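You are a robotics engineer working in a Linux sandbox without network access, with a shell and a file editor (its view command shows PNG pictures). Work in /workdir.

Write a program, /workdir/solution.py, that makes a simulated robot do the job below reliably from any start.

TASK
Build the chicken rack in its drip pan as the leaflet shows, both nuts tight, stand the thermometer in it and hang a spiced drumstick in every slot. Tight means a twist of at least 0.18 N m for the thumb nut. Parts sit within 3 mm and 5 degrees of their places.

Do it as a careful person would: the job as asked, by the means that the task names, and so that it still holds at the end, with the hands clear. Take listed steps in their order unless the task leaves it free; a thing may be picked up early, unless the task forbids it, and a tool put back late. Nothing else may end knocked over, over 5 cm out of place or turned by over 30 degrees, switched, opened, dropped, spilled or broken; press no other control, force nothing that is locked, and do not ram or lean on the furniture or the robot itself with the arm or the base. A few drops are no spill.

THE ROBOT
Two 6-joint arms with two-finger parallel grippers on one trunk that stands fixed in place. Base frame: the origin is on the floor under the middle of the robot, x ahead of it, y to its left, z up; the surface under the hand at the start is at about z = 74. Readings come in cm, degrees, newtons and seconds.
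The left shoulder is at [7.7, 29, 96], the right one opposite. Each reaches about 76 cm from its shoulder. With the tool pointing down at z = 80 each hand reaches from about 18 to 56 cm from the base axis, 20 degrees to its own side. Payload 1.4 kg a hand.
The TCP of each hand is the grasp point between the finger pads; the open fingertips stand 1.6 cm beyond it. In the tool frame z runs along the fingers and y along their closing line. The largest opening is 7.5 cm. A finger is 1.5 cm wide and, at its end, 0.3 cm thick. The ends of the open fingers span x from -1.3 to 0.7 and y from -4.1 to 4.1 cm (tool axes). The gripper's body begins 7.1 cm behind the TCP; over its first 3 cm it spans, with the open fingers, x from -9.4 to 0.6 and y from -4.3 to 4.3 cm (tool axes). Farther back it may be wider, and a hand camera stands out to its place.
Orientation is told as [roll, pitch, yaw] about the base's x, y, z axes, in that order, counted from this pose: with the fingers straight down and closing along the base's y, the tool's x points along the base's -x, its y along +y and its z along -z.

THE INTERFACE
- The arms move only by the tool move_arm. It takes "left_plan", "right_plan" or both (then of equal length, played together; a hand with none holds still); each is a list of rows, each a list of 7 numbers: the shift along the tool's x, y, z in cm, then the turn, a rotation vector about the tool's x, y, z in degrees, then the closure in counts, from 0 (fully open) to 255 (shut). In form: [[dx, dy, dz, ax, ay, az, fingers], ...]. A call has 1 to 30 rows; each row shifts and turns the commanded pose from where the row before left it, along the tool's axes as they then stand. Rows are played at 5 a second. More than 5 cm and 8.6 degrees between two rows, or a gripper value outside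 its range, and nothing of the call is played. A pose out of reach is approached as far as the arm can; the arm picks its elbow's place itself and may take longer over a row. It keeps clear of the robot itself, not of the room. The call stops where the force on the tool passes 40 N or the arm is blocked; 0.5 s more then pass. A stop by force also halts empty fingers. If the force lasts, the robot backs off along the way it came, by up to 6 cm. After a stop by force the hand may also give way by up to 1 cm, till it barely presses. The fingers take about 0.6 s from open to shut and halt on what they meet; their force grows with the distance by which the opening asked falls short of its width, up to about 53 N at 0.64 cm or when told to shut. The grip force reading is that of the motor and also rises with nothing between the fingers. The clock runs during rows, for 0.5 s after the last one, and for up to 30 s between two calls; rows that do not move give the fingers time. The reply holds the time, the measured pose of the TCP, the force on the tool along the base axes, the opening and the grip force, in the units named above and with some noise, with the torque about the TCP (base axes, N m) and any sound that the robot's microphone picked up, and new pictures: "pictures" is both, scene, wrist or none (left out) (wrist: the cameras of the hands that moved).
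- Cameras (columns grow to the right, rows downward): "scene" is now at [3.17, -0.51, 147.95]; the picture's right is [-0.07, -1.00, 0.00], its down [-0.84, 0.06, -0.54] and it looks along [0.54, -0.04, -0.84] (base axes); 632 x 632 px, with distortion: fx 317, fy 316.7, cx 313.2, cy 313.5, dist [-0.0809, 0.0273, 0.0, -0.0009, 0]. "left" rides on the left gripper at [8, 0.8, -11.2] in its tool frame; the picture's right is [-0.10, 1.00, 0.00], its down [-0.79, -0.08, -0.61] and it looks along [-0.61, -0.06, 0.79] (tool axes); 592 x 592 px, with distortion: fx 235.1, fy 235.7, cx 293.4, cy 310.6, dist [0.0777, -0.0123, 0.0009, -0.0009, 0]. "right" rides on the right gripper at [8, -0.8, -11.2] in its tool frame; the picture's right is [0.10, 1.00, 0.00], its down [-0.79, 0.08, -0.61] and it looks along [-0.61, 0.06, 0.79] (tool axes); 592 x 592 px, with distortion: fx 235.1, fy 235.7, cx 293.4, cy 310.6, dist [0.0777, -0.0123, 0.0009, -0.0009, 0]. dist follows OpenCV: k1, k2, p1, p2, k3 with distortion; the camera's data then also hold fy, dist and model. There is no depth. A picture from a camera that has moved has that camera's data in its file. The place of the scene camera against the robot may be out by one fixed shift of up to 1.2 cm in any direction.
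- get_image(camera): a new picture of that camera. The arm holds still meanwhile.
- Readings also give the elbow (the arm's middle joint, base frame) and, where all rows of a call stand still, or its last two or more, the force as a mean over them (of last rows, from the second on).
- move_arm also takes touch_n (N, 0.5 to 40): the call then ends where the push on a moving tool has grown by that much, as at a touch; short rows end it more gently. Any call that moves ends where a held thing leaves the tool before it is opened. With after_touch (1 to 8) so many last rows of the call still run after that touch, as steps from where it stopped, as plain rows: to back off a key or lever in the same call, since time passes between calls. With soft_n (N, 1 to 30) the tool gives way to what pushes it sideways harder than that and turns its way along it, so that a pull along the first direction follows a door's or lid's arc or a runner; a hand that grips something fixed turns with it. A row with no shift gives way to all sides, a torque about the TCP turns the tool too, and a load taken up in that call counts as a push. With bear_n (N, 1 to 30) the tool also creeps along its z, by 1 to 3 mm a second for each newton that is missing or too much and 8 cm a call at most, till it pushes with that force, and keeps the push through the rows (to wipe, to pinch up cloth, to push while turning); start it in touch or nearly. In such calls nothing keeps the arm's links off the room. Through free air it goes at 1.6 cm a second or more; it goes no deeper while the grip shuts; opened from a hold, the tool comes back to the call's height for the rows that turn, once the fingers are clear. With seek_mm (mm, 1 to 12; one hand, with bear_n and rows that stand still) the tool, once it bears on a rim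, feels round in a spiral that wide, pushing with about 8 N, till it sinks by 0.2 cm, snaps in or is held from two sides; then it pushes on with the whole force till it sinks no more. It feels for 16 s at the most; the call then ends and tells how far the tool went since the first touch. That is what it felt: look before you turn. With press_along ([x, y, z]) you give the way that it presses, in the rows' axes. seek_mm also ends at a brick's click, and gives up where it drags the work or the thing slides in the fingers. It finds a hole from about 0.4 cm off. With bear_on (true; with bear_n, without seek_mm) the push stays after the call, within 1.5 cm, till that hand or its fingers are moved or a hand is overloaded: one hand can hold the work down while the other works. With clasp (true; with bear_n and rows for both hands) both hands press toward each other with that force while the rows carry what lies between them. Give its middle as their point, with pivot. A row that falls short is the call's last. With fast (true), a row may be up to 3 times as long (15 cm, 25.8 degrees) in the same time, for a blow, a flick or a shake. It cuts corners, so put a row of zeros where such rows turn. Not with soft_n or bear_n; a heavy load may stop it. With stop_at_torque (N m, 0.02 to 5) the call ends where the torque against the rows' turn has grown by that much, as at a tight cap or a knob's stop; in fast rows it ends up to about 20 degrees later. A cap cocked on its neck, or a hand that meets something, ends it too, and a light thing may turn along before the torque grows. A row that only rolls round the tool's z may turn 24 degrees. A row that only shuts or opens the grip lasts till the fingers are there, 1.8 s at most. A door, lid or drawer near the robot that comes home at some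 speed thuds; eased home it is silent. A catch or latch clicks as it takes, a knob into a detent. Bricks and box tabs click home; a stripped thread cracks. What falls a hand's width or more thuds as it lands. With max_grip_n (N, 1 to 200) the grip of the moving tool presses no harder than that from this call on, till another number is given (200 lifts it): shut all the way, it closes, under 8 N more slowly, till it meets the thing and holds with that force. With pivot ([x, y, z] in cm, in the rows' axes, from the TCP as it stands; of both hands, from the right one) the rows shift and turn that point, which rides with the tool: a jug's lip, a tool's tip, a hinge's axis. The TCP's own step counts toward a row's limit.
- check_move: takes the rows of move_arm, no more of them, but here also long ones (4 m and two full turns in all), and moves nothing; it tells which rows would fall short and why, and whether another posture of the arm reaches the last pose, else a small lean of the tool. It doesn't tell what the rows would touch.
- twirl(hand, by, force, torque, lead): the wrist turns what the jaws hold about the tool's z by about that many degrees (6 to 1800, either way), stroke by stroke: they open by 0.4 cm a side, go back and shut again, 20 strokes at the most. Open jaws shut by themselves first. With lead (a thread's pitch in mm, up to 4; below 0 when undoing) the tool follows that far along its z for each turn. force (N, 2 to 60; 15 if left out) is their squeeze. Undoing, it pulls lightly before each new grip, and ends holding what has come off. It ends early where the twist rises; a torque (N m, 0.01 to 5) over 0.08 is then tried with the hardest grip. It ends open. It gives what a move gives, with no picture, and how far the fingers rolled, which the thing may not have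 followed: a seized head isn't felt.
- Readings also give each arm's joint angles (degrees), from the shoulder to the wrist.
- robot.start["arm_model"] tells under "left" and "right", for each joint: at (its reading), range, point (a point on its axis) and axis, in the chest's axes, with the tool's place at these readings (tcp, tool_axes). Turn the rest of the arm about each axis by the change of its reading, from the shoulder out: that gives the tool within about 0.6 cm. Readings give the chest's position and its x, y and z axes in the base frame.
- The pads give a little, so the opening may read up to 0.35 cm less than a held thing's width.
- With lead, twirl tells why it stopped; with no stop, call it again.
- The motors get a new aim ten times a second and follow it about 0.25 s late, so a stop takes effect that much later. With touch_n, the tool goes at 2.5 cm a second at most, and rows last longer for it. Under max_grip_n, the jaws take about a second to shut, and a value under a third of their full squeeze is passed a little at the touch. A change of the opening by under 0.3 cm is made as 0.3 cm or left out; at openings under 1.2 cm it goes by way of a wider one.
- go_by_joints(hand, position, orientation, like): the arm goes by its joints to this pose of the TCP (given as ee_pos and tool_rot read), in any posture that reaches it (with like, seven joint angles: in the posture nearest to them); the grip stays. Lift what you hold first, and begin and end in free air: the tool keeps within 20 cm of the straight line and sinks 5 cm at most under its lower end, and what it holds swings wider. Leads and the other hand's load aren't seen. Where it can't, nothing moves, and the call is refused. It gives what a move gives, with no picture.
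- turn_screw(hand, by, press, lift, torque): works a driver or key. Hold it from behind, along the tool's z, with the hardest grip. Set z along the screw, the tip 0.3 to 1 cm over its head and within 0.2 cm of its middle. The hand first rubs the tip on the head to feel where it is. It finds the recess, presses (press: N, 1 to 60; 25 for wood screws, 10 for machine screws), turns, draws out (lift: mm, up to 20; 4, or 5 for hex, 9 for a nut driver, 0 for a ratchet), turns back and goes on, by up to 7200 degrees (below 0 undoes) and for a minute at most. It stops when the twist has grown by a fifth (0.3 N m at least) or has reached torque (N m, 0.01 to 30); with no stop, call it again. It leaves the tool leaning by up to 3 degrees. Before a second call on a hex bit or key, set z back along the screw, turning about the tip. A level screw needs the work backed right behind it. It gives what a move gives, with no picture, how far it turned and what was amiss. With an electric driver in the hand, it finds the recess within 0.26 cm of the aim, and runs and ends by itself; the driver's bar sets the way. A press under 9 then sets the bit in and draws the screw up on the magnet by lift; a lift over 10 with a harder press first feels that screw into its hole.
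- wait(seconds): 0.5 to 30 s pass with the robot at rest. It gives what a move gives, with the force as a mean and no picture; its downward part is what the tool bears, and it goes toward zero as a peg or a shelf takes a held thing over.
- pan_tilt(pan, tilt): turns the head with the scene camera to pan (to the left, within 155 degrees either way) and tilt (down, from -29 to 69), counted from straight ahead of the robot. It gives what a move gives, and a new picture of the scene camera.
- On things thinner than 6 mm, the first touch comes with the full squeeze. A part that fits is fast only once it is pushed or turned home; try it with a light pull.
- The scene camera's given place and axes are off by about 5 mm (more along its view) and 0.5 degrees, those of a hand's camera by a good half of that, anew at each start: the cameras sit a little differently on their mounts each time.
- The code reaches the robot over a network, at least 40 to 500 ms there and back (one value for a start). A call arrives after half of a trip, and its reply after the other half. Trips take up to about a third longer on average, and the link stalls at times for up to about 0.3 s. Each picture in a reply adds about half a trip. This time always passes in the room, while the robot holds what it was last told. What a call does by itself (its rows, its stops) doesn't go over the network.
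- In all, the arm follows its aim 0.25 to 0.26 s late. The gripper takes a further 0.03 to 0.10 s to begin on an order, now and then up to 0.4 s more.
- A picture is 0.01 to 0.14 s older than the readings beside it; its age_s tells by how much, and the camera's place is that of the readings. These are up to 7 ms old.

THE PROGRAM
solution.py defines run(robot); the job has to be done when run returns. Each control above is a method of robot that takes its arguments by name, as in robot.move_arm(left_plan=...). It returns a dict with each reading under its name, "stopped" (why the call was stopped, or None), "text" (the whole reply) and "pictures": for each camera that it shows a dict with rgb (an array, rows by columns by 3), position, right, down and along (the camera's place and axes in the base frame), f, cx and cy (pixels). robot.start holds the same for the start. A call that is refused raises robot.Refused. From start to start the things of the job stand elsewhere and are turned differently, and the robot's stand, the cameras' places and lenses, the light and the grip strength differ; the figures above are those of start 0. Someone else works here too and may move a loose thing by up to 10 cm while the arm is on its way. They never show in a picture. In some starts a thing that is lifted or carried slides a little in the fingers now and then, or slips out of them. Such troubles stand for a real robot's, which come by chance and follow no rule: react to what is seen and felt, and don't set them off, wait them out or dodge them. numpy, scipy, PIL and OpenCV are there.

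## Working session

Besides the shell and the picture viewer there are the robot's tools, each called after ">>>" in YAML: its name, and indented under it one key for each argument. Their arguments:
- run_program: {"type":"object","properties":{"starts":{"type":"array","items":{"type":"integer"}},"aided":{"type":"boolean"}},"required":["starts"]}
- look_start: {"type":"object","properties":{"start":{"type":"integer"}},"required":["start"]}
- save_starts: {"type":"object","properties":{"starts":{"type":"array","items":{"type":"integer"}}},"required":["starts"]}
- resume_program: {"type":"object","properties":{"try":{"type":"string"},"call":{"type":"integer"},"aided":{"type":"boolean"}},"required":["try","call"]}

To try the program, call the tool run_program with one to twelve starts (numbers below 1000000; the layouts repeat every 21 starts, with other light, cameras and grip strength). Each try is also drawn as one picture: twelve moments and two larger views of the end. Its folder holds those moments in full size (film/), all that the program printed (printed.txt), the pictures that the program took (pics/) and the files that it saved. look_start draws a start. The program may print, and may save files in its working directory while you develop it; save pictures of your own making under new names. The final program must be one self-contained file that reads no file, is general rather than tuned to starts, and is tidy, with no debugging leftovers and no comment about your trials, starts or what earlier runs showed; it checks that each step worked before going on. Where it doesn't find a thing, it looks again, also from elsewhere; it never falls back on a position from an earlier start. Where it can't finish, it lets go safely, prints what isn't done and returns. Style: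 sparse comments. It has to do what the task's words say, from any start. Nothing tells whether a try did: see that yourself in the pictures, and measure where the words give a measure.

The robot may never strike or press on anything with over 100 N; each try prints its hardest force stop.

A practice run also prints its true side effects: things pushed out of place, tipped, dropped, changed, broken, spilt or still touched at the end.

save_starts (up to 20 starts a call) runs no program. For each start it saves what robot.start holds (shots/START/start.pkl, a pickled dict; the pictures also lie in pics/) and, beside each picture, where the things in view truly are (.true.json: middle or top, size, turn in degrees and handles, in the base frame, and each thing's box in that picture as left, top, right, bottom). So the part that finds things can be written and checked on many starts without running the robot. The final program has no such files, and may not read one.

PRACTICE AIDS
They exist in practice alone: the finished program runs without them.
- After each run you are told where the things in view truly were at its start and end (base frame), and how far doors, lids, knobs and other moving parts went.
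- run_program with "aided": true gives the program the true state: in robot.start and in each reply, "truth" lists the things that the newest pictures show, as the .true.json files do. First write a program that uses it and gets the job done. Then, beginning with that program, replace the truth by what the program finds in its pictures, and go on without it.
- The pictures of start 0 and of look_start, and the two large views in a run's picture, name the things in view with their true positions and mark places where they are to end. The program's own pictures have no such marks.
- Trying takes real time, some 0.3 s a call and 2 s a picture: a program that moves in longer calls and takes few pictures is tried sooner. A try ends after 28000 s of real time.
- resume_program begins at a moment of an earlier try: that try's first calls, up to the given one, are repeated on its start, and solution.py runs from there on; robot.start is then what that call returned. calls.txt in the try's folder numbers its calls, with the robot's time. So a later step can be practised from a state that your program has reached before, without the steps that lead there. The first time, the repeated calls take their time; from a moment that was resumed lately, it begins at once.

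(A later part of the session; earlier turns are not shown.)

```bash
cd /workdir && cat src/d_arm.py src/e_vision.py src/h_motion.py
```

```text
# ---------------------------------------------------------------- the arms

UPPER, FORE, WRIST, BEND = 26.4, 25.22, 7.4, 13.77
TCP = np.array([4.4, 0, 16.65])
LIMITS = np.array([(-110, 110), (-45, 110), (24, 149), (-85, 85), (10, 170), (-115, 115)], float)
OPEN = 7.5
TIP = 1.6


def shoulder(hand):
    return np.array([6, 30 * SIDE[hand], 96.0])


def chain(hand, q):
    """The tool's pose, and a point on each joint's axis with its direction, for one posture or many."""
    s, (q1, q2, q3, q4, q5, q6) = SIDE[hand], np.moveaxis(q, -1, 0)
    A = Rz(-s * q1)
    B = A @ Ry(q2 + q3 + q4 - 180)
    R = B @ Rx(s * (q5 - 90)) @ Rz(s * q6) @ DOWN
    p1 = shoulder(hand) + 0 * A[..., 0]
    p2 = p1 + 2 * A[..., 0]
    p3 = p2 + UPPER * (A @ Ry(q2))[..., 2]
    p4 = p3 + FORE * (A @ Ry(q2 + q3 - BEND))[..., 2]
    p5 = p4 - WRIST * B[..., 2]
    T = np.zeros(R.shape[:-2] + (4, 4))
    T[..., :3, :3], T[..., :3, 3], T[..., 3, 3] = R, p5 + R @ TCP, 1
    axes = [-s * A[..., 2], A[..., 1], A[..., 1], A[..., 1], s * B[..., 0], -s * R[..., 2]]
    return T, np.stack([p1, p2, p3, p4, p5, p5], -2), np.stack(axes, -2)


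def forward(hand, q):
    return chain(hand, q)[0]


def inverse(hand, T):
    """The joint angles for one pose or many; beyond reach the elbow comes out straight."""
    s = SIDE[hand]
    x, y, z = np.moveaxis(T[..., :3, 3] - T[..., :3, :3] @ TCP - shoulder(hand), -1, 0)
    swing = np.arctan2(y, x)
    M = Rz(-np.degrees(swing)) @ T[..., :3, :3] @ DOWN
    a = np.arctan2(M[..., 0, 2], M[..., 2, 2])
    r, z = np.hypot(x, y) - 2 + WRIST * np.sin(a), z + WRIST * np.cos(a)
    elbow = np.arccos(np.clip((r * r + z * z - UPPER ** 2 - FORE ** 2) / (2 * UPPER * FORE), -1, 1))
    lean = np.arctan2(r, z) - np.arctan2(FORE * np.sin(elbow), UPPER + FORE * np.cos(elbow))
    q = [-s * swing, lean, elbow, a - lean - elbow, -s * np.arcsin(np.clip(M[..., 1, 2], -1, 1)),
         s * np.arctan2(M[..., 1, 0], M[..., 1, 1])]
    return np.degrees(np.stack(q, -1)) + [0, 0, BEND, 180 - BEND, 90, 0]


def spare(q):
    return np.minimum(q - LIMITS[:, 0], LIMITS[:, 1] - q)


def jacobian(hand, q, point):
    """Shift of a point on the tool and turn of the tool, in base axes, for a degree of each joint."""
    _, points, axes = chain(hand, q)
    return np.r_[np.radians(np.cross(axes, point - points)).T, axes.T]


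def weight_torque(hand, q, load=0.0):
    """What gravity does to each joint, in N m."""
    T, points, axes = chain(hand, q)
    masses = [(1, 1.4, (points[1] + points[2]) / 2), (2, 0.9, (points[2] + points[3]) / 2), (3, 0.45, points[4]),
              (4, 0.4, points[4]), (5, 0.6, apply(T, [-4.3, 0, -9])), (5, load, T[:3, 3])]
    torque = np.zeros(6)
    for last, mass, at in masses:
        arm = at - points[:last + 1]
        torque[:last + 1] += 0.0981 * mass * (arm[:, 0] * axes[:last + 1, 1] - arm[:, 1] * axes[:last + 1, 0])
    return torque


@functools.lru_cache(maxsize=None)
def gripper_shape(width):
    s = Shape(0.25)
    for a in (1, -1):
        def at(x, y, z):
            return np.array([x, a * (y + width / 2), z])
        s.edge(at(0.567, 0.277, TIP), at(0.615, 0.736, -1.12), a * Y, X, DARK, FACE)
        s.edge(at(0.615, 0.736, -1.12), at(0.648, 2.32, -5), a * Y, X, DARK, FACE)
        s.edge(at(-0.6, -0.03, TIP), at(-5.23, 0.22, -3.72), -a * Y, X, DARK, FACE)
        s.edge(at(0.567, -0.03, TIP), at(0.567, 0.277, TIP), Z, X, DARK, FACE)
        s.solid([at(x, y, TIP) for x in (-0.6, 0.57) for y in (0, 0.28)]
                + [at(x, y, -6) for x in (-7.4, 0.65) for y in (0.3, 2.8)])
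        for x, y, z, r in [(0.35, 0.15, 1.35, 0.25), (-0.45, 0.15, 1.35, 0.25), (0.3, 0.25, 0.5, 0.3),
                           (-1.2, 0.25, 0.5, 0.3), (0.25, 0.35, -0.5, 0.35), (-2, 0.35, -0.5, 0.4),
                           (0.1, 0.6, -1.7, 0.5), (-3, 0.6, -1.8, 0.55), (-1.4, 0.6, -1.8, 0.55),
                           (-0.2, 1, -3.2, 0.8), (-4, 1, -3.3, 0.9), (-0.6, 1.5, -5.2, 1.3), (-3, 1.5, -5.2, 1.3),
                           (-5.6, 1.5, -5.2, 1.3), (-8, 1.4, -6.8, 1.4)]:
            s.beads(at(x, y, z), at(x, y, z), 1, r - 0.35 * (z > -2))
    half = max(4.3, width / 2 + 2.8)
    s.block(-9.4, 0.65, -half, half, -7.2, -5.4)
    s.block(-9.4, 0.4, -4.5, 4.5, -8.7, -7.1)
    s.solid([p + [-4.4, 0, z] for p in 3.1 * circle(10) for z in (-8.5, -20)])
    for x in (-1, -4.4, -7.8):
        s.beads((x, -3, -7.3), (x, 3, -7.3), 3, 1.7)
    s.beads((-4.4, 0, -11), (-4.4, 0, -17), 3, 3.3)
    s.beads((0, 0, -12.1), (6, 0, -12.1), 4, 1.1)
    s.beads((8.7, 0, -12.1), (8.7, 0, -12.1), 1, 2.2)
    return s


ARM_RADII = np.array([4, 4, 4, 4.5, 6.5, 7.5, 6.5, 5.5, 4.5, 4.3, 4, 3.5])


def arm_balls(hand, points, axes):
    t = np.array([[0.2], [0.4], [0.6], [0.8], [1.0]])
    _, top, elbow, wrist, fork, _ = np.split(points, 6, -2)
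    out = SIDE[hand] * axes[..., 4:5, :]
    return np.concatenate([top + t * (elbow - top), elbow + t * (wrist - elbow), fork + 5.5 * out,
                           (wrist + fork) / 2 + 3 * out], -2)


# ---------------------------------------------------------------- pictures

def camera_pose(picture):
    u, _, vt = np.linalg.svd(np.c_[picture['right'], picture['down'], picture['along']])
    return pose(picture['position'], u @ vt)


def ramp(v, low, high):
    return np.clip((v - low) / (high - low), 0, 1)


class View:
    def __init__(self, camera, picture):
        self.camera = camera
        self.told = camera_pose(picture)
        self.f = np.array([picture['f'], picture.get('fy', picture['f'])])
        self.centre = np.array([picture['cx'], picture['cy']])
        self.dist = np.asarray(picture.get('dist', np.zeros(5)), float)
        rgb = np.asarray(picture['rgb'], np.float32)
        self.size = np.array(rgb.shape[1::-1])
        few = rgb[::4, ::4].reshape(-1, 3)
        pale = few[few.min(1) >= np.percentile(few.min(1), 88)]
        white = np.median(pale, axis=0) + 1
        self.rgb = cv2.GaussianBlur(rgb * (white.mean() / white) * min(200 / white.mean(), 1.8), (0, 0), 0.7)
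        self.maps = {}
        self.readings = None

    def project(self, P):
        """From the camera's frame to pixels."""
        k1, k2, p1, p2 = self.dist[:4]
        z = np.maximum(P[..., 2], 0.5)
        x, y = np.clip(P[..., 0] / z, -1.6, 1.6), np.clip(P[..., 1] / z, -1.6, 1.6)
        r = x * x + y * y
        g = 1 + r * (k1 + r * k2) + 2 * (p1 * y + p2 * x)
        return np.stack([x * g + p2 * r, y * g + p1 * r], -1) * self.f + self.centre

    def slope(self, P):
        """Pixels, and how they follow each point's shift."""
        uv = self.project(P)
        return uv, np.stack([self.project(P + 1e-3 * e) - uv for e in (X, Y, Z)], -1) * 1e3

    def inside(self, P, margin=3):
        uv = self.project(P)
        return (P[..., 2] > 2) & (uv >= margin).all(-1) & (uv < self.size - 1 - margin).all(-1)

    def at(self, image, uv):
        ij = np.clip((uv + 0.5).astype(int), 0, self.size - 1)
        return image[ij[..., 1], ij[..., 0]]

    def colour(self, name):
        """How far each pixel has that colour, from 0 to 1."""
        if name not in self.maps:
            r, g, b = np.log(self.rgb + 12).transpose(2, 0, 1)
            light = self.rgb.mean(2)
            warmth = r - b
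            around = cv2.GaussianBlur(np.dstack([warmth, g, np.ones_like(g)])[::4, ::4]
                                      * ((warmth > 0.3) & (r - g < 0.42))[::4, ::4, None] + np.float32([6e-4, 4e-3, 1e-3]), (0, 0), 9)
            around = cv2.resize(around[..., :2] / around[..., 2:], tuple(self.size))
            plain = ramp(warmth / around[..., 0], 0.72, 0.35)
            self.maps.update(grey=plain * ramp(light, 35, 70), black=plain * ramp(light, 140, 70),
                             orange=ramp(r - g, 0.33, 0.45) * ramp(self.rgb[..., 0], 85, 130),
                             pine=(1 - plain) * ramp(g - around[..., 1], 0.05, 0.25) * ramp(r - g, 0.46, 0.38))
            self.maps['laden'] = np.maximum(ramp(self.rgb[..., 0], 90, 135), self.maps['orange'])
        return self.maps[name]

    def edge_field(self, blur):
        """Per pixel: the doubled direction of edges, and the ways in which light and redness grow."""
        if 'edges' not in self.maps:
            def soft(image, floor):
                g = np.dstack([cv2.Sobel(image, -1, 1, 0), cv2.Sobel(image, -1, 0, 1)]) / 8
                size = np.hypot(g[..., 0], g[..., 1])
                return g / (cv2.dilate(size, np.ones((3, 3))) + floor)[..., None]
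            logs = np.log(self.rgb + 20)
            light = soft(logs @ np.float32([0.2, 0.3, 0.5]), 0.06)
            red = soft(cv2.GaussianBlur(logs[..., 0] - logs[..., 1], (0, 0), 0.8), 0.04)
            x, y = light[..., 0], light[..., 1]
            self.maps['edges'] = np.dstack([x * x - y * y, 2 * x * y, light * np.hypot(x, y)[..., None], red])
        if blur not in self.maps:
            self.maps[blur] = cv2.GaussianBlur(self.maps['edges'], (0, 0), blur) * max(1.0, 0.9 * blur)
        return self.maps[blur]

    def find_edges(self, uv, normal, look, reach):
        """The likeliest edge along each outward normal: its offset in pixels, and how clear it is."""
        far = math.ceil(reach.max()) + 1.5
        s = np.arange(-far, far + 0.1, 0.5)
        line = uv[:, None] + s[:, None] * normal[:, None]
        along = (normal[:, ::-1] * [1.3, -1.3])[:, None]
        profile = sum(cv2.remap(self.rgb, (line + k * along).astype(np.float32), None, cv2.INTER_LINEAR,
                                borderMode=cv2.BORDER_REPLICATE) for k in (-1, 0, 1)) / 3
        step = profile[:, 2:] - profile[:, :-2]
        logs = np.log(profile + 12)
        ratio = logs[:, 2:] - logs[:, :-2]
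        size, level = np.linalg.norm(step, axis=2) / 1.73, profile[:, 1:-1].mean(2)
        lighter, look, s = step.sum(2) > 0, look[:, None], s[2:-2]
        suits = np.select([look == DARK, look == BRIGHT, look == ORANGE, look == METAL],
                          [lighter * (0.15 + 0.85 * ramp(level - 2 * size, 110, 50)), ~lighter,
                           ramp(ratio[..., 1] - ratio[..., 0], 0.005, 0.04),
                           0.25 + 0.75 * ramp(ratio[..., 0] - ratio[..., 2], -0.03, 0.03)], 1.0)
        clear = (suits * size / (level + 60))[:, 1:-1] / 0.03
        peak = (size[:, 1:-1] >= size[:, 2:]) & (size[:, 1:-1] > size[:, :-2]) & (abs(s) <= reach[:, None])
        score = peak * clear ** 2 / (1 + clear) ** 1.5 * np.exp(-(s / reach[:, None]) ** 2)
        i, rows = score.argmax(1), np.arange(len(uv))
        a, b, c = size[rows, i], size[rows, i + 1], size[rows, i + 2]
        offset = s[i] + 0.25 * np.clip((a - c) / (a - 2 * b + c - 1e-6), -1, 1)
        return offset, peak[rows, i] * ramp(clear[rows, i], 0.25, 1.2)


def field_weights(normal, look):
    """What to multiply the edge field with, for edges of that look and outward normal."""
    x, y = normal.T
    light = np.select([look == DARK, look == BRIGHT, look == METAL], [0.7, -0.7, -0.3])[:, None]
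    red = -1.0 * (look == ORANGE)[:, None]
    return np.c_[np.c_[x * x - y * y, 2 * x * y] * (1 - abs(light) - abs(red)), normal * light, normal * red]


# ---------------------------------------------------------------- moving

FRICTION = np.array([0.45, 1.0, 0.7, 0.65, 0.6, 0.65])
STIFFNESS = np.radians([80, 80, 80, 10, 10, 10])
LEVER = np.radians([45, 45, 35, 24, 18, 10])
MARGIN = 3.0


class Trouble(Exception):
    """A step did not work and has to be tried afresh."""


def eased(n):
    return 0.5 - 0.5 * np.cos(np.linspace(0, math.pi, n + 1)[1:])


class Arm:
    """Moves one arm between true poses, allowing for its errors and for the friction of its soft joints."""

    def __init__(self, robot, world, hand):
        self.robot, self.world, self.hand = robot, world, hand
        self.other = HANDS[hand == 'left']
        self.aim = world.told[hand]
        self.closure = 0
        self.friction = FRICTION.copy()
        self.bias = np.zeros(6)
        self.reply = robot.start

    @property
    def q(self):
        return self.world.joints(self.hand)

    @property
    def tool(self):
        return self.world.pose(self.hand)

    @property
    def load(self):
        return self.world.held(self.hand)

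    @property
    def width(self):
        return self.world.width[self.hand]

    @property
    def force(self):
        return np.array(self.reply[self.hand + '_force'])

    def solve(self, T):
        return inverse(self.hand, inv(self.world.base(self.hand)) @ T)

    def balls(self, hand, postures, own):
        T, points, axes = chain(hand, np.asarray(postures))
        centres = np.concatenate([arm_balls(hand, points, axes),
                                  own[:, :3] @ T[:, :3, :3].transpose(0, 2, 1) + T[:, None, :3, 3]], 1)
        return apply(self.world.base(hand), centres.reshape(-1, 3)), np.tile(np.r_[ARM_RADII, own[:, 3]], len(T))

    def clearance(self, postures, width=None, skip=(), load=None, alone=False, enough=MARGIN + 1):
        """The least room about the arm and its load at each posture."""
        own = gripper_shape(round(self.width if width is None else width, 1)).balls
        if load:
            own = np.r_[own, np.c_[apply(load.local, load.shape.balls[:, :3]), load.shape.balls[:, 3]]]
        P, r = self.balls(self.hand, postures, own)
        room = STAND.distance(P, r + enough)
        room.reshape(len(postures), -1)[:, :3] = ARM_RADII[:3] + enough
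        for t in self.world.things:
            if t.known and t not in skip and t.parent != self.hand:
                room = t.shape.distance(apply(inv(self.world.pose(t)), P), room)
        if not alone:
            Q, s = self.balls(self.other, [self.world.joints(self.other)], gripper_shape(OPEN).balls[::2])
            room = np.minimum(room, (cdist(P, Q) - s - 1.5).min(1))
        return (room - r).reshape(len(postures), -1).min(1)

    def route(self, goal):
        """Postures that lead to the goal by straight moves of the joints, clear of everything."""
        ends, rng = np.array([self.q, goal]), self.world.rng
        room = self.clearance(ends, load=self.load)

        def free(a, b):
            Q = np.linspace(a, b, 2 + int(norm((b - a) * LEVER) / 1.5))
            away = np.linalg.norm((Q[:, None] - ends) * LEVER, axis=2)
            need = (np.minimum(0.7 * room, room - 0.1) + 0.12 * away).min(1)
            return (self.clearance(Q, load=self.load) >= np.minimum(need, MARGIN)).all()

        def nearest(tree, q):
            return min(tree, key=lambda branch: norm((branch[-1] - q) * LEVER))

        if free(*ends):
            return [goal]
        trees = [[[ends[0]]], [[goal]]]
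        for i in range(900):
            mine, other = trees[i % 2], trees[1 - i % 2]
            aim = ends[0] + rng.random() * (goal - ends[0]) + rng.normal([0, -15, -5, 0, 0, 0], min(8 + i / 4, 35))
            branch = nearest(mine, aim)
            step = np.clip(aim, *LIMITS.T) - branch[-1]
            q = branch[-1] + step * min(1, rng.choice([5, 12, 30]) / (norm(step * LEVER) + 1e-6))
            if free(branch[-1], q):
                mine.append(branch + [q])
                rest = nearest(other, q)
                if free(q, rest[-1]):
                    path, short = (mine[-1] + rest[::-1])[::-1 if i % 2 else 1], []
                    while len(path) > 1:
                        path = path[next(k for k in range(len(path) - 1, 0, -1) if k == 1 or free(path[0], path[k])):]
                        short.append(path[0])
                    return short
        raise Trouble('no free way for the %s arm' % self.hand)

    def call(self, control, **arguments):
        try:
            self.reply = getattr(self.robot, control)(**arguments)
        except self.robot.Refused as refusal:
            raise Trouble(str(refusal)) from None
        self.world.read(self.reply)
        cut_short = self.reply['stopped'] or ('out of reach' in self.reply['text'] and 'out of reach')
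        if cut_short or control not in ('move_arm', 'wait'):
            self.aim = self.world.told[self.hand]
        return cut_short

    def play(self, aims, rest=0, **options):
        rows = []
        for T in aims:
            step = twist_of(inv(self.aim) @ T)
            n = max(1, math.ceil(max(norm(step[:3]) / 4.9, norm(step[3:]) / 8.5)))
            rows += [np.r_[turn(-step[3:] * k / n) @ step[:3], step[3:]] / n for k in range(n)]
            self.aim = T
        rows = [[*map(float, row), self.closure] for row in rows + [np.zeros(6)] * rest]
        for k in range(0, len(rows), 30):
            stopped = self.call('move_arm', **{self.hand + '_plan': rows[k:k + 30]}, **options)
            if stopped:
                raise Trouble('the %s arm stopped: %s' % (self.hand, stopped))

    def spring(self, q, wrench=np.zeros(6), point=(0, 0, 0)):
        """How far the aim has to lead each joint to bear the load and to give that force and torque."""
        J = jacobian(self.hand, q, apply(forward(self.hand, q), point))
        torque = J.T @ (wrench * np.repeat([0.573, 1], 3)) + weight_torque(self.hand, q) - self.world.torque(self.hand, q)
        return torque / STIFFNESS + self.bias

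    def lead(self):
        return inverse(self.hand, self.aim) - inverse(self.hand, self.world.told[self.hand]) - self.spring(self.q)

    def follow(self, path, rest=1, wrench=None, point=(0, 0, 0)):
        """Leads the joints through true postures, one for each row; in free air it learns their friction."""
        world, hand = self.world, self.hand
        start, before, side = world.q[hand], self.q, world.side[hand]
        frame = world.told[hand] @ inv(forward(hand, start))
        q, lead, aims = start, np.clip(self.lead(), -self.friction - 0.6, self.friction + 0.6), []
        for true, push in zip(path, np.zeros((len(path), 6)) + (0 if wrench is None else wrench)):
            side = np.clip(side + (true - before) / 0.05, -1, 1)
            step = true - world.joint_error(hand, true, side) - q
            short = np.sign(step) * self.friction - lead
            lead += short * (1 - np.exp(-abs(step) / np.where(short * step > 0, 0.12, 0.6)))
            q, before = q + step, true
            aim = q + lead + self.spring(q, push, point)
            aims.append(frame @ forward(hand, np.clip(aim, LIMITS[:, 0] - 2.5, LIMITS[:, 1] + 2.5)))
        self.play(aims, rest)
        if wrench is None and rest and self.q[2] > 35:
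            slid = (abs(lead) > 0.97 * self.friction) & ((world.q[hand] - start) * np.sign(lead) > 0.5)
            miss = np.clip(self.lead() - np.sign(lead) * self.friction, -0.8, 0.8) * slid
            self.bias += 0.2 * miss
            self.friction = np.maximum(self.friction + 0.15 * miss * np.sign(lead), 0.1)

    def travel(self, goal):
        start = self.q
        for q in self.route(goal):
            rows = max(abs(q - start).max() / 4.5, norm((q - start) * LEVER) / 2.8)
            stops = np.linspace(start, q, 2 + int(rows / 22))
            for a, b in zip(stops, stops[1:]):
                self.follow([a + t * (b - a) for t in eased(3 + int(rows / (len(stops) - 1)))], 0)
            start = q

    def glide(self, goal, pace=0.7, wrench=None, point=(0, 0, 0)):
        """A slow straight move of the tool."""
        A, B = self.tool @ pose(point), goal @ pose(point)
        way = gap(A, B)
        steps = eased(2 + int(max(norm(way[:3]), norm(way[3:]) / 6) / pace))
        path = self.solve(np.array([between(A, B, t) @ inv(pose(point)) for t in steps]))
        if spare(path).min() < -5:
            raise Trouble('that is beyond the reach of the %s arm' % self.hand)
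        self.follow(path, 1, wrench, point)

    def rates(self, point):
        return jacobian(self.hand, self.q, apply(forward(self.hand, self.q), point))

    def settle(self, goal, point, within, along=Z, tries=6):
        """Small corrections, mostly by the wrist, until a point of the tool lies on the given line through its goal."""
        scale = np.eye(6)
        scale[:2, 2] = -along[:2] / along[2]
        scale /= np.array(within)[:, None]
        first = abs(scale @ gap(self.tool, goal, point)).max()
        for _ in range(tries):
            miss, J = scale @ gap(self.tool, goal, point), scale @ self.rates(point)
            if abs(miss).max() < 1:
                break
            for reluctance in ([1e6, 1e6, 1e6], [1e6, 2, 1e6], [3, 4, 4]):
                step = np.linalg.solve(J.T @ J + np.diag(reluctance + [0.3, 0.2, 0.2]), J.T @ miss)
                if abs(miss - J @ step).max() < 0.75:
                    break
            self.follow([self.q + step * min(1, 3 / abs(step).max())])
        return first

    def dip(self, depth, point):
        """Lowers a point of the tool by the shoulder alone, so that no other joint slips."""
        step = -depth / self.rates(point)[2, 1] * np.eye(6)[1]
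        self.follow([self.q + t * step for t in eased(4)], 1, np.zeros(6))

    def stir(self, goal, point, size, force):
        """Bears down lightly on a point of the tool and leads it round a growing spiral."""
        give = 0.573 * (self.rates(point)[2] ** 2 / STIFFNESS).sum()
        t = np.linspace(0.1, 1, 27)
        u = t[:, None] * (Rz(1080 * t + self.world.rng.uniform(0, 360)) @ X)
        u = np.r_[u, [0.3 * u[-1], 0 * Z]]
        push = force * np.cross(Z, u) * np.sign(size) - min(0.8 + 0.3 / give, 6) * Z
        self.follow(self.solve(np.array([shifted(goal, v * size) for v in u])), 1, np.c_[push, 0 * push], point)

    def relax(self):
        """Takes the tension out of the joints, so that nothing springs when the fingers open."""
        q = self.world.q[self.hand]
        self.play([self.world.told[self.hand] @ inv(forward(self.hand, q)) @ forward(self.hand, q + self.bias)])

    def jaws(self, width, force=200):
        self.closure = int(np.clip(round(255 * (1 - width / OPEN)), 0, 255))
        self.play([], 2, max_grip_n=force)
```

```bash
cd /workdir && cat src/f_world.py
```

```text
# ---------------------------------------------------------------- what is known of the room

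PLAY_SD = np.array([0.06, 0.06, 0.07, 0.12, 0.12, 0.1])
SLACK = np.array([0.15, 0.08, 0.06, 0.07, 0.1, 0.08])
ARM_ERRORS = {
    'offset': (0, [1.0, 1.0, 1.0, 1.8, 1.8, 1.8]),
    'play': (0, PLAY_SD),
    'slack': (SLACK, 0.7 * SLACK),
    'sag': ([0, 0.04, 0.05, 0.5, 0.5, 0], [0, 0.04, 0.05, 0.3, 0.3, 0]),
    'base': (0, [0.5, 0.5, 0.4, 0.6, 0.6, 0.1]),
    'mount': (0, [0.2, 0.2, 0.35, 0.25, 0.25, 0.25]),
}
HEAD_SD = np.array([0.6, 0.6, 0.9, 0.5, 0.5, 0.5])
SURE = 0.75
PAD = (0, 0, 0.8)
ROUND = ('nut', 'thermometer', 'drumstick')
MASS = {'upright': 0.15, 'brace': 0.1, 'rail': 0.25, 'drumstick': 0.08, 'thermometer': 0.03, 'nut': 0.01}


def twist(x):
    return pose(x[:3], turn(x[3:]))


def twist_of(T):
    return np.r_[T[:3, 3], turn_of(T)]


def adjoint(T):
    A = np.zeros((6, 6))
    A[:3, :3] = A[3:, 3:] = T[:3, :3]
    A[:3, 3:] = np.radians(np.cross(T[:3, 3], T[:3, :3].T).T)
    return A


def lying(shift, spin):
    return np.array([shift, shift, 0.02, 0.05, 0.05, spin])


class Thing:
    def __init__(self, kind, slot):
        self.kind, self.shape, self.slot = kind, SHAPES[kind], slot
        self.local = np.eye(4)
        self.parent = None
        self.known = False
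        self.done = False


class Match:
    """The edge points of one thing in one picture."""

    def __init__(self, thing, shape, points, relative, J):
        self.thing, self.shape, self.points, self.relative, self.J = thing, shape, points, relative, J
        self.share = self.firm = 0.0

    def linearise(self, view, x):
        M = self.relative @ twist(x)
        P = apply(M, self.points[:, :3])
        self.uv, D = view.slope(P)
        D = D @ M[:3, :3]
        piece = np.einsum('nij,nj->ni', D, self.points[:, 3:6])
        normal = unit(piece[:, ::-1] * [1, -1])
        outward = np.einsum('nij,nj->ni', D, self.points[:, 6:9])
        self.normal = normal * np.where((normal * outward).sum(1) < 0, -1, 1)[:, None]
        self.length = np.minimum(np.linalg.norm(piece, axis=1) / 4, 1)
        self.flow = np.concatenate([D, np.radians(np.cross(self.points[:, None, :3], D))], 2)
        self.A = np.einsum('ni,nij->nj', self.normal, self.flow)
        self.noise = np.hypot(0.6, self.shape.rough * view.f[0] / P[:, 2])

    def spread(self, cov):
        return np.sqrt(np.maximum(np.einsum('ni,ij,nj->n', self.A, cov, self.A), 0))

    def measure(self, view, reach):
        """Normal equations for the pose; a common outward bias of the edges is left free."""
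        reach = np.maximum(reach, 2.5 * self.noise)
        offset, clear = view.find_edges(self.uv, self.normal, self.points[:, 9], reach)
        scale = np.maximum(self.noise, reach / 3)
        weight = self.length * clear / (1 + (offset / scale / 1.5) ** 2) ** 2 / (1.3 * scale) ** 2
        self.good = (abs(offset) < 1.8 * self.noise) & (clear > 0.2)
        ways = self.length[:, None] * (self.normal @ circle(16)[:8, :2].T) ** 2
        self.share = self.length @ self.good / self.length.sum()
        self.firm = min(self.share, 0.1 + ((self.good @ ways + 0.7) / (ways.sum(0) + 0.7)).min())
        A = np.c_[self.A, 0.7 * self.noise]
        H, g = A.T @ (weight[:, None] * A), A.T @ (weight * offset)
        k = H[:6, 6] / (H[6, 6] + 1)
        return H[:6, :6] - np.outer(k, H[6, :6]), g[:6] - k * g[6]


class World:
    """One Kalman filter over the errors of the arms and cameras and the poses of all things."""

    def __init__(self, start):
        self.size = 0
        self.rng = np.random.default_rng(0)
        self.slots = {(h, part): self.reserve() for h in HANDS for part in ARM_ERRORS}
        self.slots['head'] = self.reserve()
        counts = {'upright': 2, 'nut': 2, 'board': 2, 'drumstick': 2 * len(SLOTS)}
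        self.things = [Thing(kind, self.reserve()) for kind in SHAPES for _ in range(counts.get(kind, 1))]
        self.x = np.zeros(self.size)
        sd = np.zeros(self.size)
        sd[self.slots['head']] = HEAD_SD
        self.q, self.told, self.width, self.mount = {}, {}, {}, {}
        self.side = {h: np.zeros(6) for h in HANDS}
        for h in HANDS:
            for part, prior in ARM_ERRORS.items():
                self.x[self.slots[h, part]], sd[self.slots[h, part]] = prior
        self.P = np.diag(sd ** 2)
        self.read(start)
        self.head = camera_pose(start['pictures']['scene'])
        for h in HANDS:
            self.mount[h] = inv(self.told[h]) @ camera_pose(start['pictures'][h])

    def reserve(self):
        self.size += 6
        return slice(self.size - 6, self.size)

    def all(self, kind):
        return [t for t in self.things if t.kind == kind]

    def one(self, kind):
        return self.all(kind)[0]

    def held(self, hand):
        return next((t for t in self.things if t.known and t.parent == hand), None)

    def read(self, reply):
        for h in HANDS:
            roll, pitch, yaw = reply[h + '_tool_rot']
            T = pose(reply[h + '_ee_pos'], Rz(yaw) @ Ry(pitch) @ Rx(roll) @ DOWN)
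            self.note(h, T, np.delete(np.array(reply[h + '_joint angles'], float), 2), 0.3)
            self.width[h] = float(reply[h + '_width'])

    def note(self, hand, T, q, weight):
        """Takes in the tool's pose as read, with joint angles that count by the given weight."""
        F, trust = forward(hand, q), np.array([4, 4, 4, 1, 1, 1])
        J = jacobian(hand, q, F[:3, 3]) * trust[:, None]
        q = q + np.linalg.solve(J.T @ J + weight * np.eye(6), J.T @ (gap(F, T) * trust))
        if hand in self.q:
            moved = np.maximum(abs(q - self.q[hand]) - 0.06, 0)
            self.shake(hand, moved / 3 + moved.max() / 15)
            self.side[hand] = np.clip(self.side[hand] + (q - self.q[hand]) / (SLACK + 0.05), -1, 1)
        self.q[hand], self.told[hand] = q, T

    def shake(self, hand, amount):
        keep, i = np.exp(-amount * np.ones(6)), self.slots[hand, 'play']
        self.x[i] *= keep
        self.P[i] *= keep[:, None]
        self.P[:, i] *= keep
        self.P[i, i] += np.diag((1 - keep ** 2) * PLAY_SD ** 2)

    def torque(self, hand, q):
        load = self.held(hand)
        return weight_torque(hand, q, MASS[load.kind] if load else 0.0)

    def error(self, hand, part):
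        return self.x[self.slots[hand, part]]

    def joint_error(self, hand, q, side=None):
        return (self.error(hand, 'offset') + self.error(hand, 'play') + self.error(hand, 'sag') * self.torque(hand, q)
                - self.error(hand, 'slack') * (self.side[hand] if side is None else side))

    def base(self, hand):
        return pose(shoulder(hand)) @ twist(self.error(hand, 'base')) @ pose(-shoulder(hand))

    def joints(self, hand):
        return self.q[hand] + self.joint_error(hand, self.q[hand])

    def frame(self, what):
        """The pose of a thing, a hand or the room, and how it hangs on the state."""
        if isinstance(what, Thing):
            return self.attached(self.frame(what.parent), what.local, what.slot)
        J = np.zeros((6, self.size))
        if what is None:
            return np.eye(4), J
        q = self.joints(what)
        T = forward(what, q)
        own = np.kron(np.eye(2), T[:3, :3].T) @ jacobian(what, q, T[:3, 3])
        J[:, self.slots[what, 'offset']] = J[:, self.slots[what, 'play']] = own
        J[:, self.slots[what, 'sag']] = own * self.torque(what, q)
        J[:, self.slots[what, 'slack']] = -own * self.side[what]
        J[:, self.slots[what, 'base']] = adjoint(inv(T) @ pose(shoulder(what)))
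        return self.base(what) @ T, J

    @staticmethod
    def attached(frame, local, slot):
        J = adjoint(inv(local)) @ frame[1]
        J[:, slot] += np.eye(6)
        return frame[0] @ local, J

    def camera(self, name):
        if name == 'scene':
            i = self.slots['head']
            return self.attached(self.frame(None), self.head @ twist(self.x[i]), i)
        i = self.slots[name, 'mount']
        return self.attached(self.frame(name), self.mount[name] @ twist(self.x[i]), i)

    def pose(self, what):
        if isinstance(what, Thing):
            return self.pose(what.parent) @ what.local
        return np.eye(4) if what is None else self.base(what) @ forward(what, self.joints(what))

    def relative(self, thing, to):
        (T, J), (B, K) = self.frame(thing), self.frame(to)
        return inv(B) @ T, J - adjoint(inv(T) @ B) @ K

    def doubt(self, thing, to, point=(0, 0, 0)):
        """Standard deviations, in base axes, of where a point of the thing is against another frame."""
        J = self.pose(thing)[:3, :3] @ (adjoint(inv(pose(point))) @ self.relative(thing, to)[1])[:3]
        return np.sqrt(np.diag(J @ self.P @ J.T))

    def put(self, thing, T, sd, parent=None):
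        thing.local, thing.parent, thing.known = inv(self.pose(parent)) @ T, parent, True
        self.P[thing.slot] = 0
        self.P[:, thing.slot] = 0
        self.loosen(thing, sd)

    def loosen(self, thing, sd, axes=np.eye(3), about=None):
        """Adds doubt along and about the given axes, which stand at the thing's origin or at a given point."""
        T = self.pose(thing)
        A = adjoint(inv(T) @ pose(T[:3, 3] if about is None else about, axes)) * np.asarray(sd, float)
        self.P[thing.slot, thing.slot] += A @ A.T

    def hand_over(self, thing, parent):
        local, J = self.relative(thing, parent)
        self.P[thing.slot] = J @ self.P
        self.P[:, thing.slot] = self.P @ J.T
        thing.local, thing.parent = local, parent

    def assume(self, thing, miss, sd):
        """Takes it as measured that miss(the thing's pose in its parent) is zero."""
        r = np.asarray(miss(thing.local), float)
        J = np.zeros((len(r), self.size))
        J[:, thing.slot] = np.array([miss(thing.local @ twist(1e-3 * e)) - r for e in np.eye(6)]).T * 1e3
        K = self.P @ J.T @ np.linalg.inv(J @ self.P @ J.T + np.diag(np.square(sd)))
        self.correct(-K @ r, K @ J @ self.P)

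    def correct(self, change, gained):
        self.P -= (gained + gained.T) / 2
        self.x += change
        for t in self.things:
            t.local = t.local @ twist(change[t.slot])

    def state(self):
        return self.x.copy(), self.P.copy(), [t.local for t in self.things]

    def restore(self, state):
        self.x[:], self.P[:] = state[:2]
        for t, local in zip(self.things, state[2]):
            t.local = local

    def unsettle(self, thing, size, jump=0.0):
        """Allows for a slide of about that size in the fingers or on the ground, from a random start."""
        T, sd = pose(self.pose(thing)[:3, 3]), lying(1, min(40 / thing.shape.extent, 12)) * [1, 1, 0, 0, 0, 1]
        if thing.parent in HANDS:
            T, sd = self.pose(thing.parent) @ pose(PAD), np.array([1, 0.15, 1, 2, 12, 2])
            sd[3:] *= 2.5 if thing.kind in ROUND else 1
        elif thing.parent:
            sd = np.array([1, 1, 1, 4, 4, 4])
        own = inv(self.pose(thing)) @ T
        thing.local = thing.local @ twist(twist_of(own @ twist(self.rng.normal(size=6) * sd * jump) @ inv(own)))
        self.loosen(thing, sd * size, T[:3, :3], T[:3, 3])

    def match(self, views, skip=(), search=True):
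        """Fits the things to the pictures; gives the share of edges found for each one that is in sight."""
        sums = collections.defaultdict(lambda: np.zeros(2))
        for view in views:
            for m in self.see(view, skip, search):
                sums[m.thing] += math.sqrt(m.length.sum()) * np.array([m.firm, 1])
        return {thing: found / size for thing, (found, size) in sums.items() if size > 2.5}

    def follow(self, views, things, tries=(0.1, 0.1, 0.2, 0.2, 0.3, 0.3, 0.5, 0.5, 0.8, 0.8)):
        """Like match, but the given things may have slid, and are sought nearby if they fit badly."""
        for thing in things:
            self.unsettle(thing, 0.02)
        before, seen = self.state(), self.match(views)
        doubtful = [t for t in things if seen.get(t, 1) < SURE]
        if doubtful:
            self.restore(before)
            self.match(views, doubtful)
        for thing in doubtful:
            before, others = self.state(), [t for t in self.things if t is not thing]
            best = self.match(views, others).get(thing, 0) + 0.06, self.state()
            for k, size in enumerate(tries):
                if best[0] < SURE + 0.04:
                    self.restore(before)
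                    self.unsettle(thing, size, size * (k % 2))
                    self.match(views[::-1 if k % 2 else 1], others)
                    state = self.state()
                    best = max(best, (self.match(views, others, False).get(thing, 0) - 0.05 * size, state), key=lambda b: b[0])
            self.restore(best[1])
            seen[thing] = best[0]
        return seen

    def then(self, view):
        """The same room, with the arms as they stood for that picture."""
        past = copy.copy(self)
        past.q, past.side, past.width, past.head = view.readings
        return past

    def view(self, camera, picture):
        view = View(camera, picture)
        if camera == 'scene':
            self.head = view.told
        else:
            self.note(camera, view.told @ inv(self.mount[camera]), self.q[camera], 0.1)
        view.readings = dict(self.q), dict(self.side), dict(self.width), self.head
        return view

    def hidden(self, camera, eye, P, but=None):
        out = STAND.hides(eye, P)
        for t in self.things:
            if t.known and t is not but:
                B = inv(self.pose(t))
                out |= t.shape.hides(apply(B, eye), apply(B, P))
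        for h in HANDS:
            T, (_, points, axes) = self.pose(h), chain(h, self.joints(h))
            grow = 0.1 if h == camera else 0.4
            out |= gripper_shape(round(self.width[h], 1)).hides(apply(inv(T), eye), apply(inv(T), P), grow)
            if h != camera:
                balls, D = arm_balls(h, points, axes) - eye, P - eye
                t = np.clip(balls @ D.T / (D * D).sum(1), 0, 1)
                out |= (np.linalg.norm(t[..., None] * D - balls[:, None], axis=2) < ARM_RADII[:, None]).any(0)
        return out

    def matches(self, view, skip):
        C, K = self.camera(view.camera)
        found = []
        for t in self.things:
            if t.known and t not in skip and (t.kind != 'table' or view.camera == 'scene'):
                T, J = self.frame(t)
                M = inv(C) @ T
                E = t.shape.outline(inv(M)[:3, 3])
                E = E[view.inside(apply(M, E[:, :3]))]
                ends = view.project(apply(M, E[:, :3] + E[:, 3:6])) - view.project(apply(M, E[:, :3]))
                share = np.clip(np.linalg.norm(ends, axis=1) / 2.5, 1e-3, 1)
                E[:, 3:6] /= share[:, None]
                E = E[np.diff(np.floor(np.cumsum(share)), prepend=0) > 0]
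                found.append(Match(t, t.shape, E, M, J - adjoint(inv(M)) @ K))
        if not found:
            return []
        hidden = self.hidden(view.camera, C[:3, 3], np.vstack([apply(C @ m.relative, m.points[:, :3]) for m in found]))
        for m, mask in zip(found, np.split(hidden, np.cumsum([len(m.points) for m in found]))):
            m.points = m.points[~mask]
        return [m for m in found if len(m.points) >= 8]

    def see_fingers(self, view):
        """Learns from the open fingers in the picture how a hand's camera sits on its mount."""
        hand, i = view.camera, self.slots[view.camera, 'mount']
        mount, shape = self.mount[hand] @ twist(self.x[i]), gripper_shape(OPEN)
        J = np.zeros((6, self.size))
        J[:, i] = -adjoint(mount)
        match = Match(None, shape, np.c_[shape.edges[:, :9], shape.edges[:, 12]], inv(mount), J)
        self.fit(view, [match], 0.6)
        return match.firm

    def see(self, view, skip=(), search=True):
        matches = self.matches(view, skip)
        if matches:
            self.fit(view, matches, 0.4, search)
        return matches

    def fit(self, view, matches, enough, search=True):
        J = np.vstack([m.J for m in matches])
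        jitter = []
        for m in matches:
            P = m.points[:, :3]
            shift = 0.3 * m.shape.rough + 0.15 * norm(apply(m.relative, P.mean(0))) / view.f[0]
            A = adjoint(pose(P.mean(0))) * np.repeat([shift, math.degrees(shift / (norm(P.std(0)) + 0.5))], 3)
            jitter.append(A @ A.T)
        S = J @ self.P @ J.T + block_diag(*jitter)
        blocks = [slice(6 * k, 6 * k + 6) for k in range(len(matches))]
        x, eye = np.zeros(len(S)), np.eye(len(S))

        def solve(x, reach, use):
            H, g = np.zeros_like(S), np.zeros(len(S))
            for m, i in zip(matches, blocks):
                m.linearise(view, x[i])
                own, pull = m.measure(view, np.full(len(m.points), reach))
                if use(m):
                    H[i, i], g[i] = own, pull + own @ x[i]
            cov = np.linalg.solve(eye + S @ H, S)
            return cov @ g, cov, H

        # First the errors that shift the whole picture, then those of single things.
        x = self.search(view, matches, blocks, x, S) if search else x
        own = {m: self.P[m.thing.slot, m.thing.slot] if m.thing else S for m in matches}
        steady = [m for m in matches if not search or np.mean(m.spread(own[m])) < 3] or matches
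        for reach in (6, 4, 3):
            x, cov, _ = solve(x, reach, lambda m: m in steady and (reach > 3 or m.share > 0.25))
        for m, i in zip(matches, blocks):
            if m not in steady:
                x = self.search(view, [m], [i], x, cov)
        for reach in (4, 3, 2.2):
            x, _, _ = solve(x, reach, lambda m: True)
        for reach in (2, 1.8):
            x, _, H = solve(x, reach, lambda m: m.firm > enough)
        if sum(m.length.sum() * (m.share - enough) for m in matches) > 0:
            G = self.P @ J.T
            self.correct(G @ np.linalg.solve(S, x), G @ np.linalg.solve(eye + H @ S, H) @ G.T)
        else:
            for m in matches:
                m.firm = min(m.firm, enough)

    def search(self, view, matches, blocks, start, cov):
        """A random search, narrowing round by round, for the likely errors that lay the edges on the picture's."""
        values, vectors = np.linalg.eigh((cov + cov.T) / 2)
        root = vectors * np.sqrt(np.maximum(values, 0))
        for m, i in zip(matches, blocks):
            m.linearise(view, start[i])
        flow = np.vstack([m.flow @ root[i] for m, i in zip(matches, blocks)])
        pick = self.rng.permutation(len(flow))[:350]
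        uv, normal, length, look = (np.concatenate(v)[pick] for v in zip(
            *[(m.uv, m.normal, m.length, m.points[:, 9]) for m in matches]))
        _, sizes, ways = np.linalg.svd(np.einsum('ni,nij->nj', normal, flow[pick]), full_matrices=False)
        sizes = sizes[:8] / math.sqrt(len(pick))
        sizes = sizes[sizes > 0.6]
        if not len(sizes):
            return start
        ways = ways[:len(sizes)]
        flow = (flow[pick] @ ways.T).reshape(-1, len(sizes))
        weights = (field_weights(normal, look) * (length / length.sum())[:, None]).astype(np.float32).ravel()
        best = np.zeros((1, len(sizes)))
        for blur, step in ((5, 99), (5, 6), (2.5, 4), (2.5, 2), (1.2, 1.5), (1.2, 0.7)):
            blur = min(blur, 5 if sizes[0] > 5 else 2.5 if sizes[0] > 2 else 1.2)
            steps = self.rng.normal(size=(400, len(sizes))) * np.minimum(1.2, step / sizes / math.sqrt(len(sizes)))
            tries = np.r_[best, best[self.rng.integers(len(best), size=400)] + steps]
            seen = view.at(view.edge_field(blur), uv + (tries @ flow.T).reshape(len(tries), -1, 2))
            score = seen.reshape(len(tries), -1) @ weights - 0.004 * (tries ** 2).sum(1)
            best = tries[np.argsort(-score)[:12]]
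        return start + root @ ways.T @ best[0]
```

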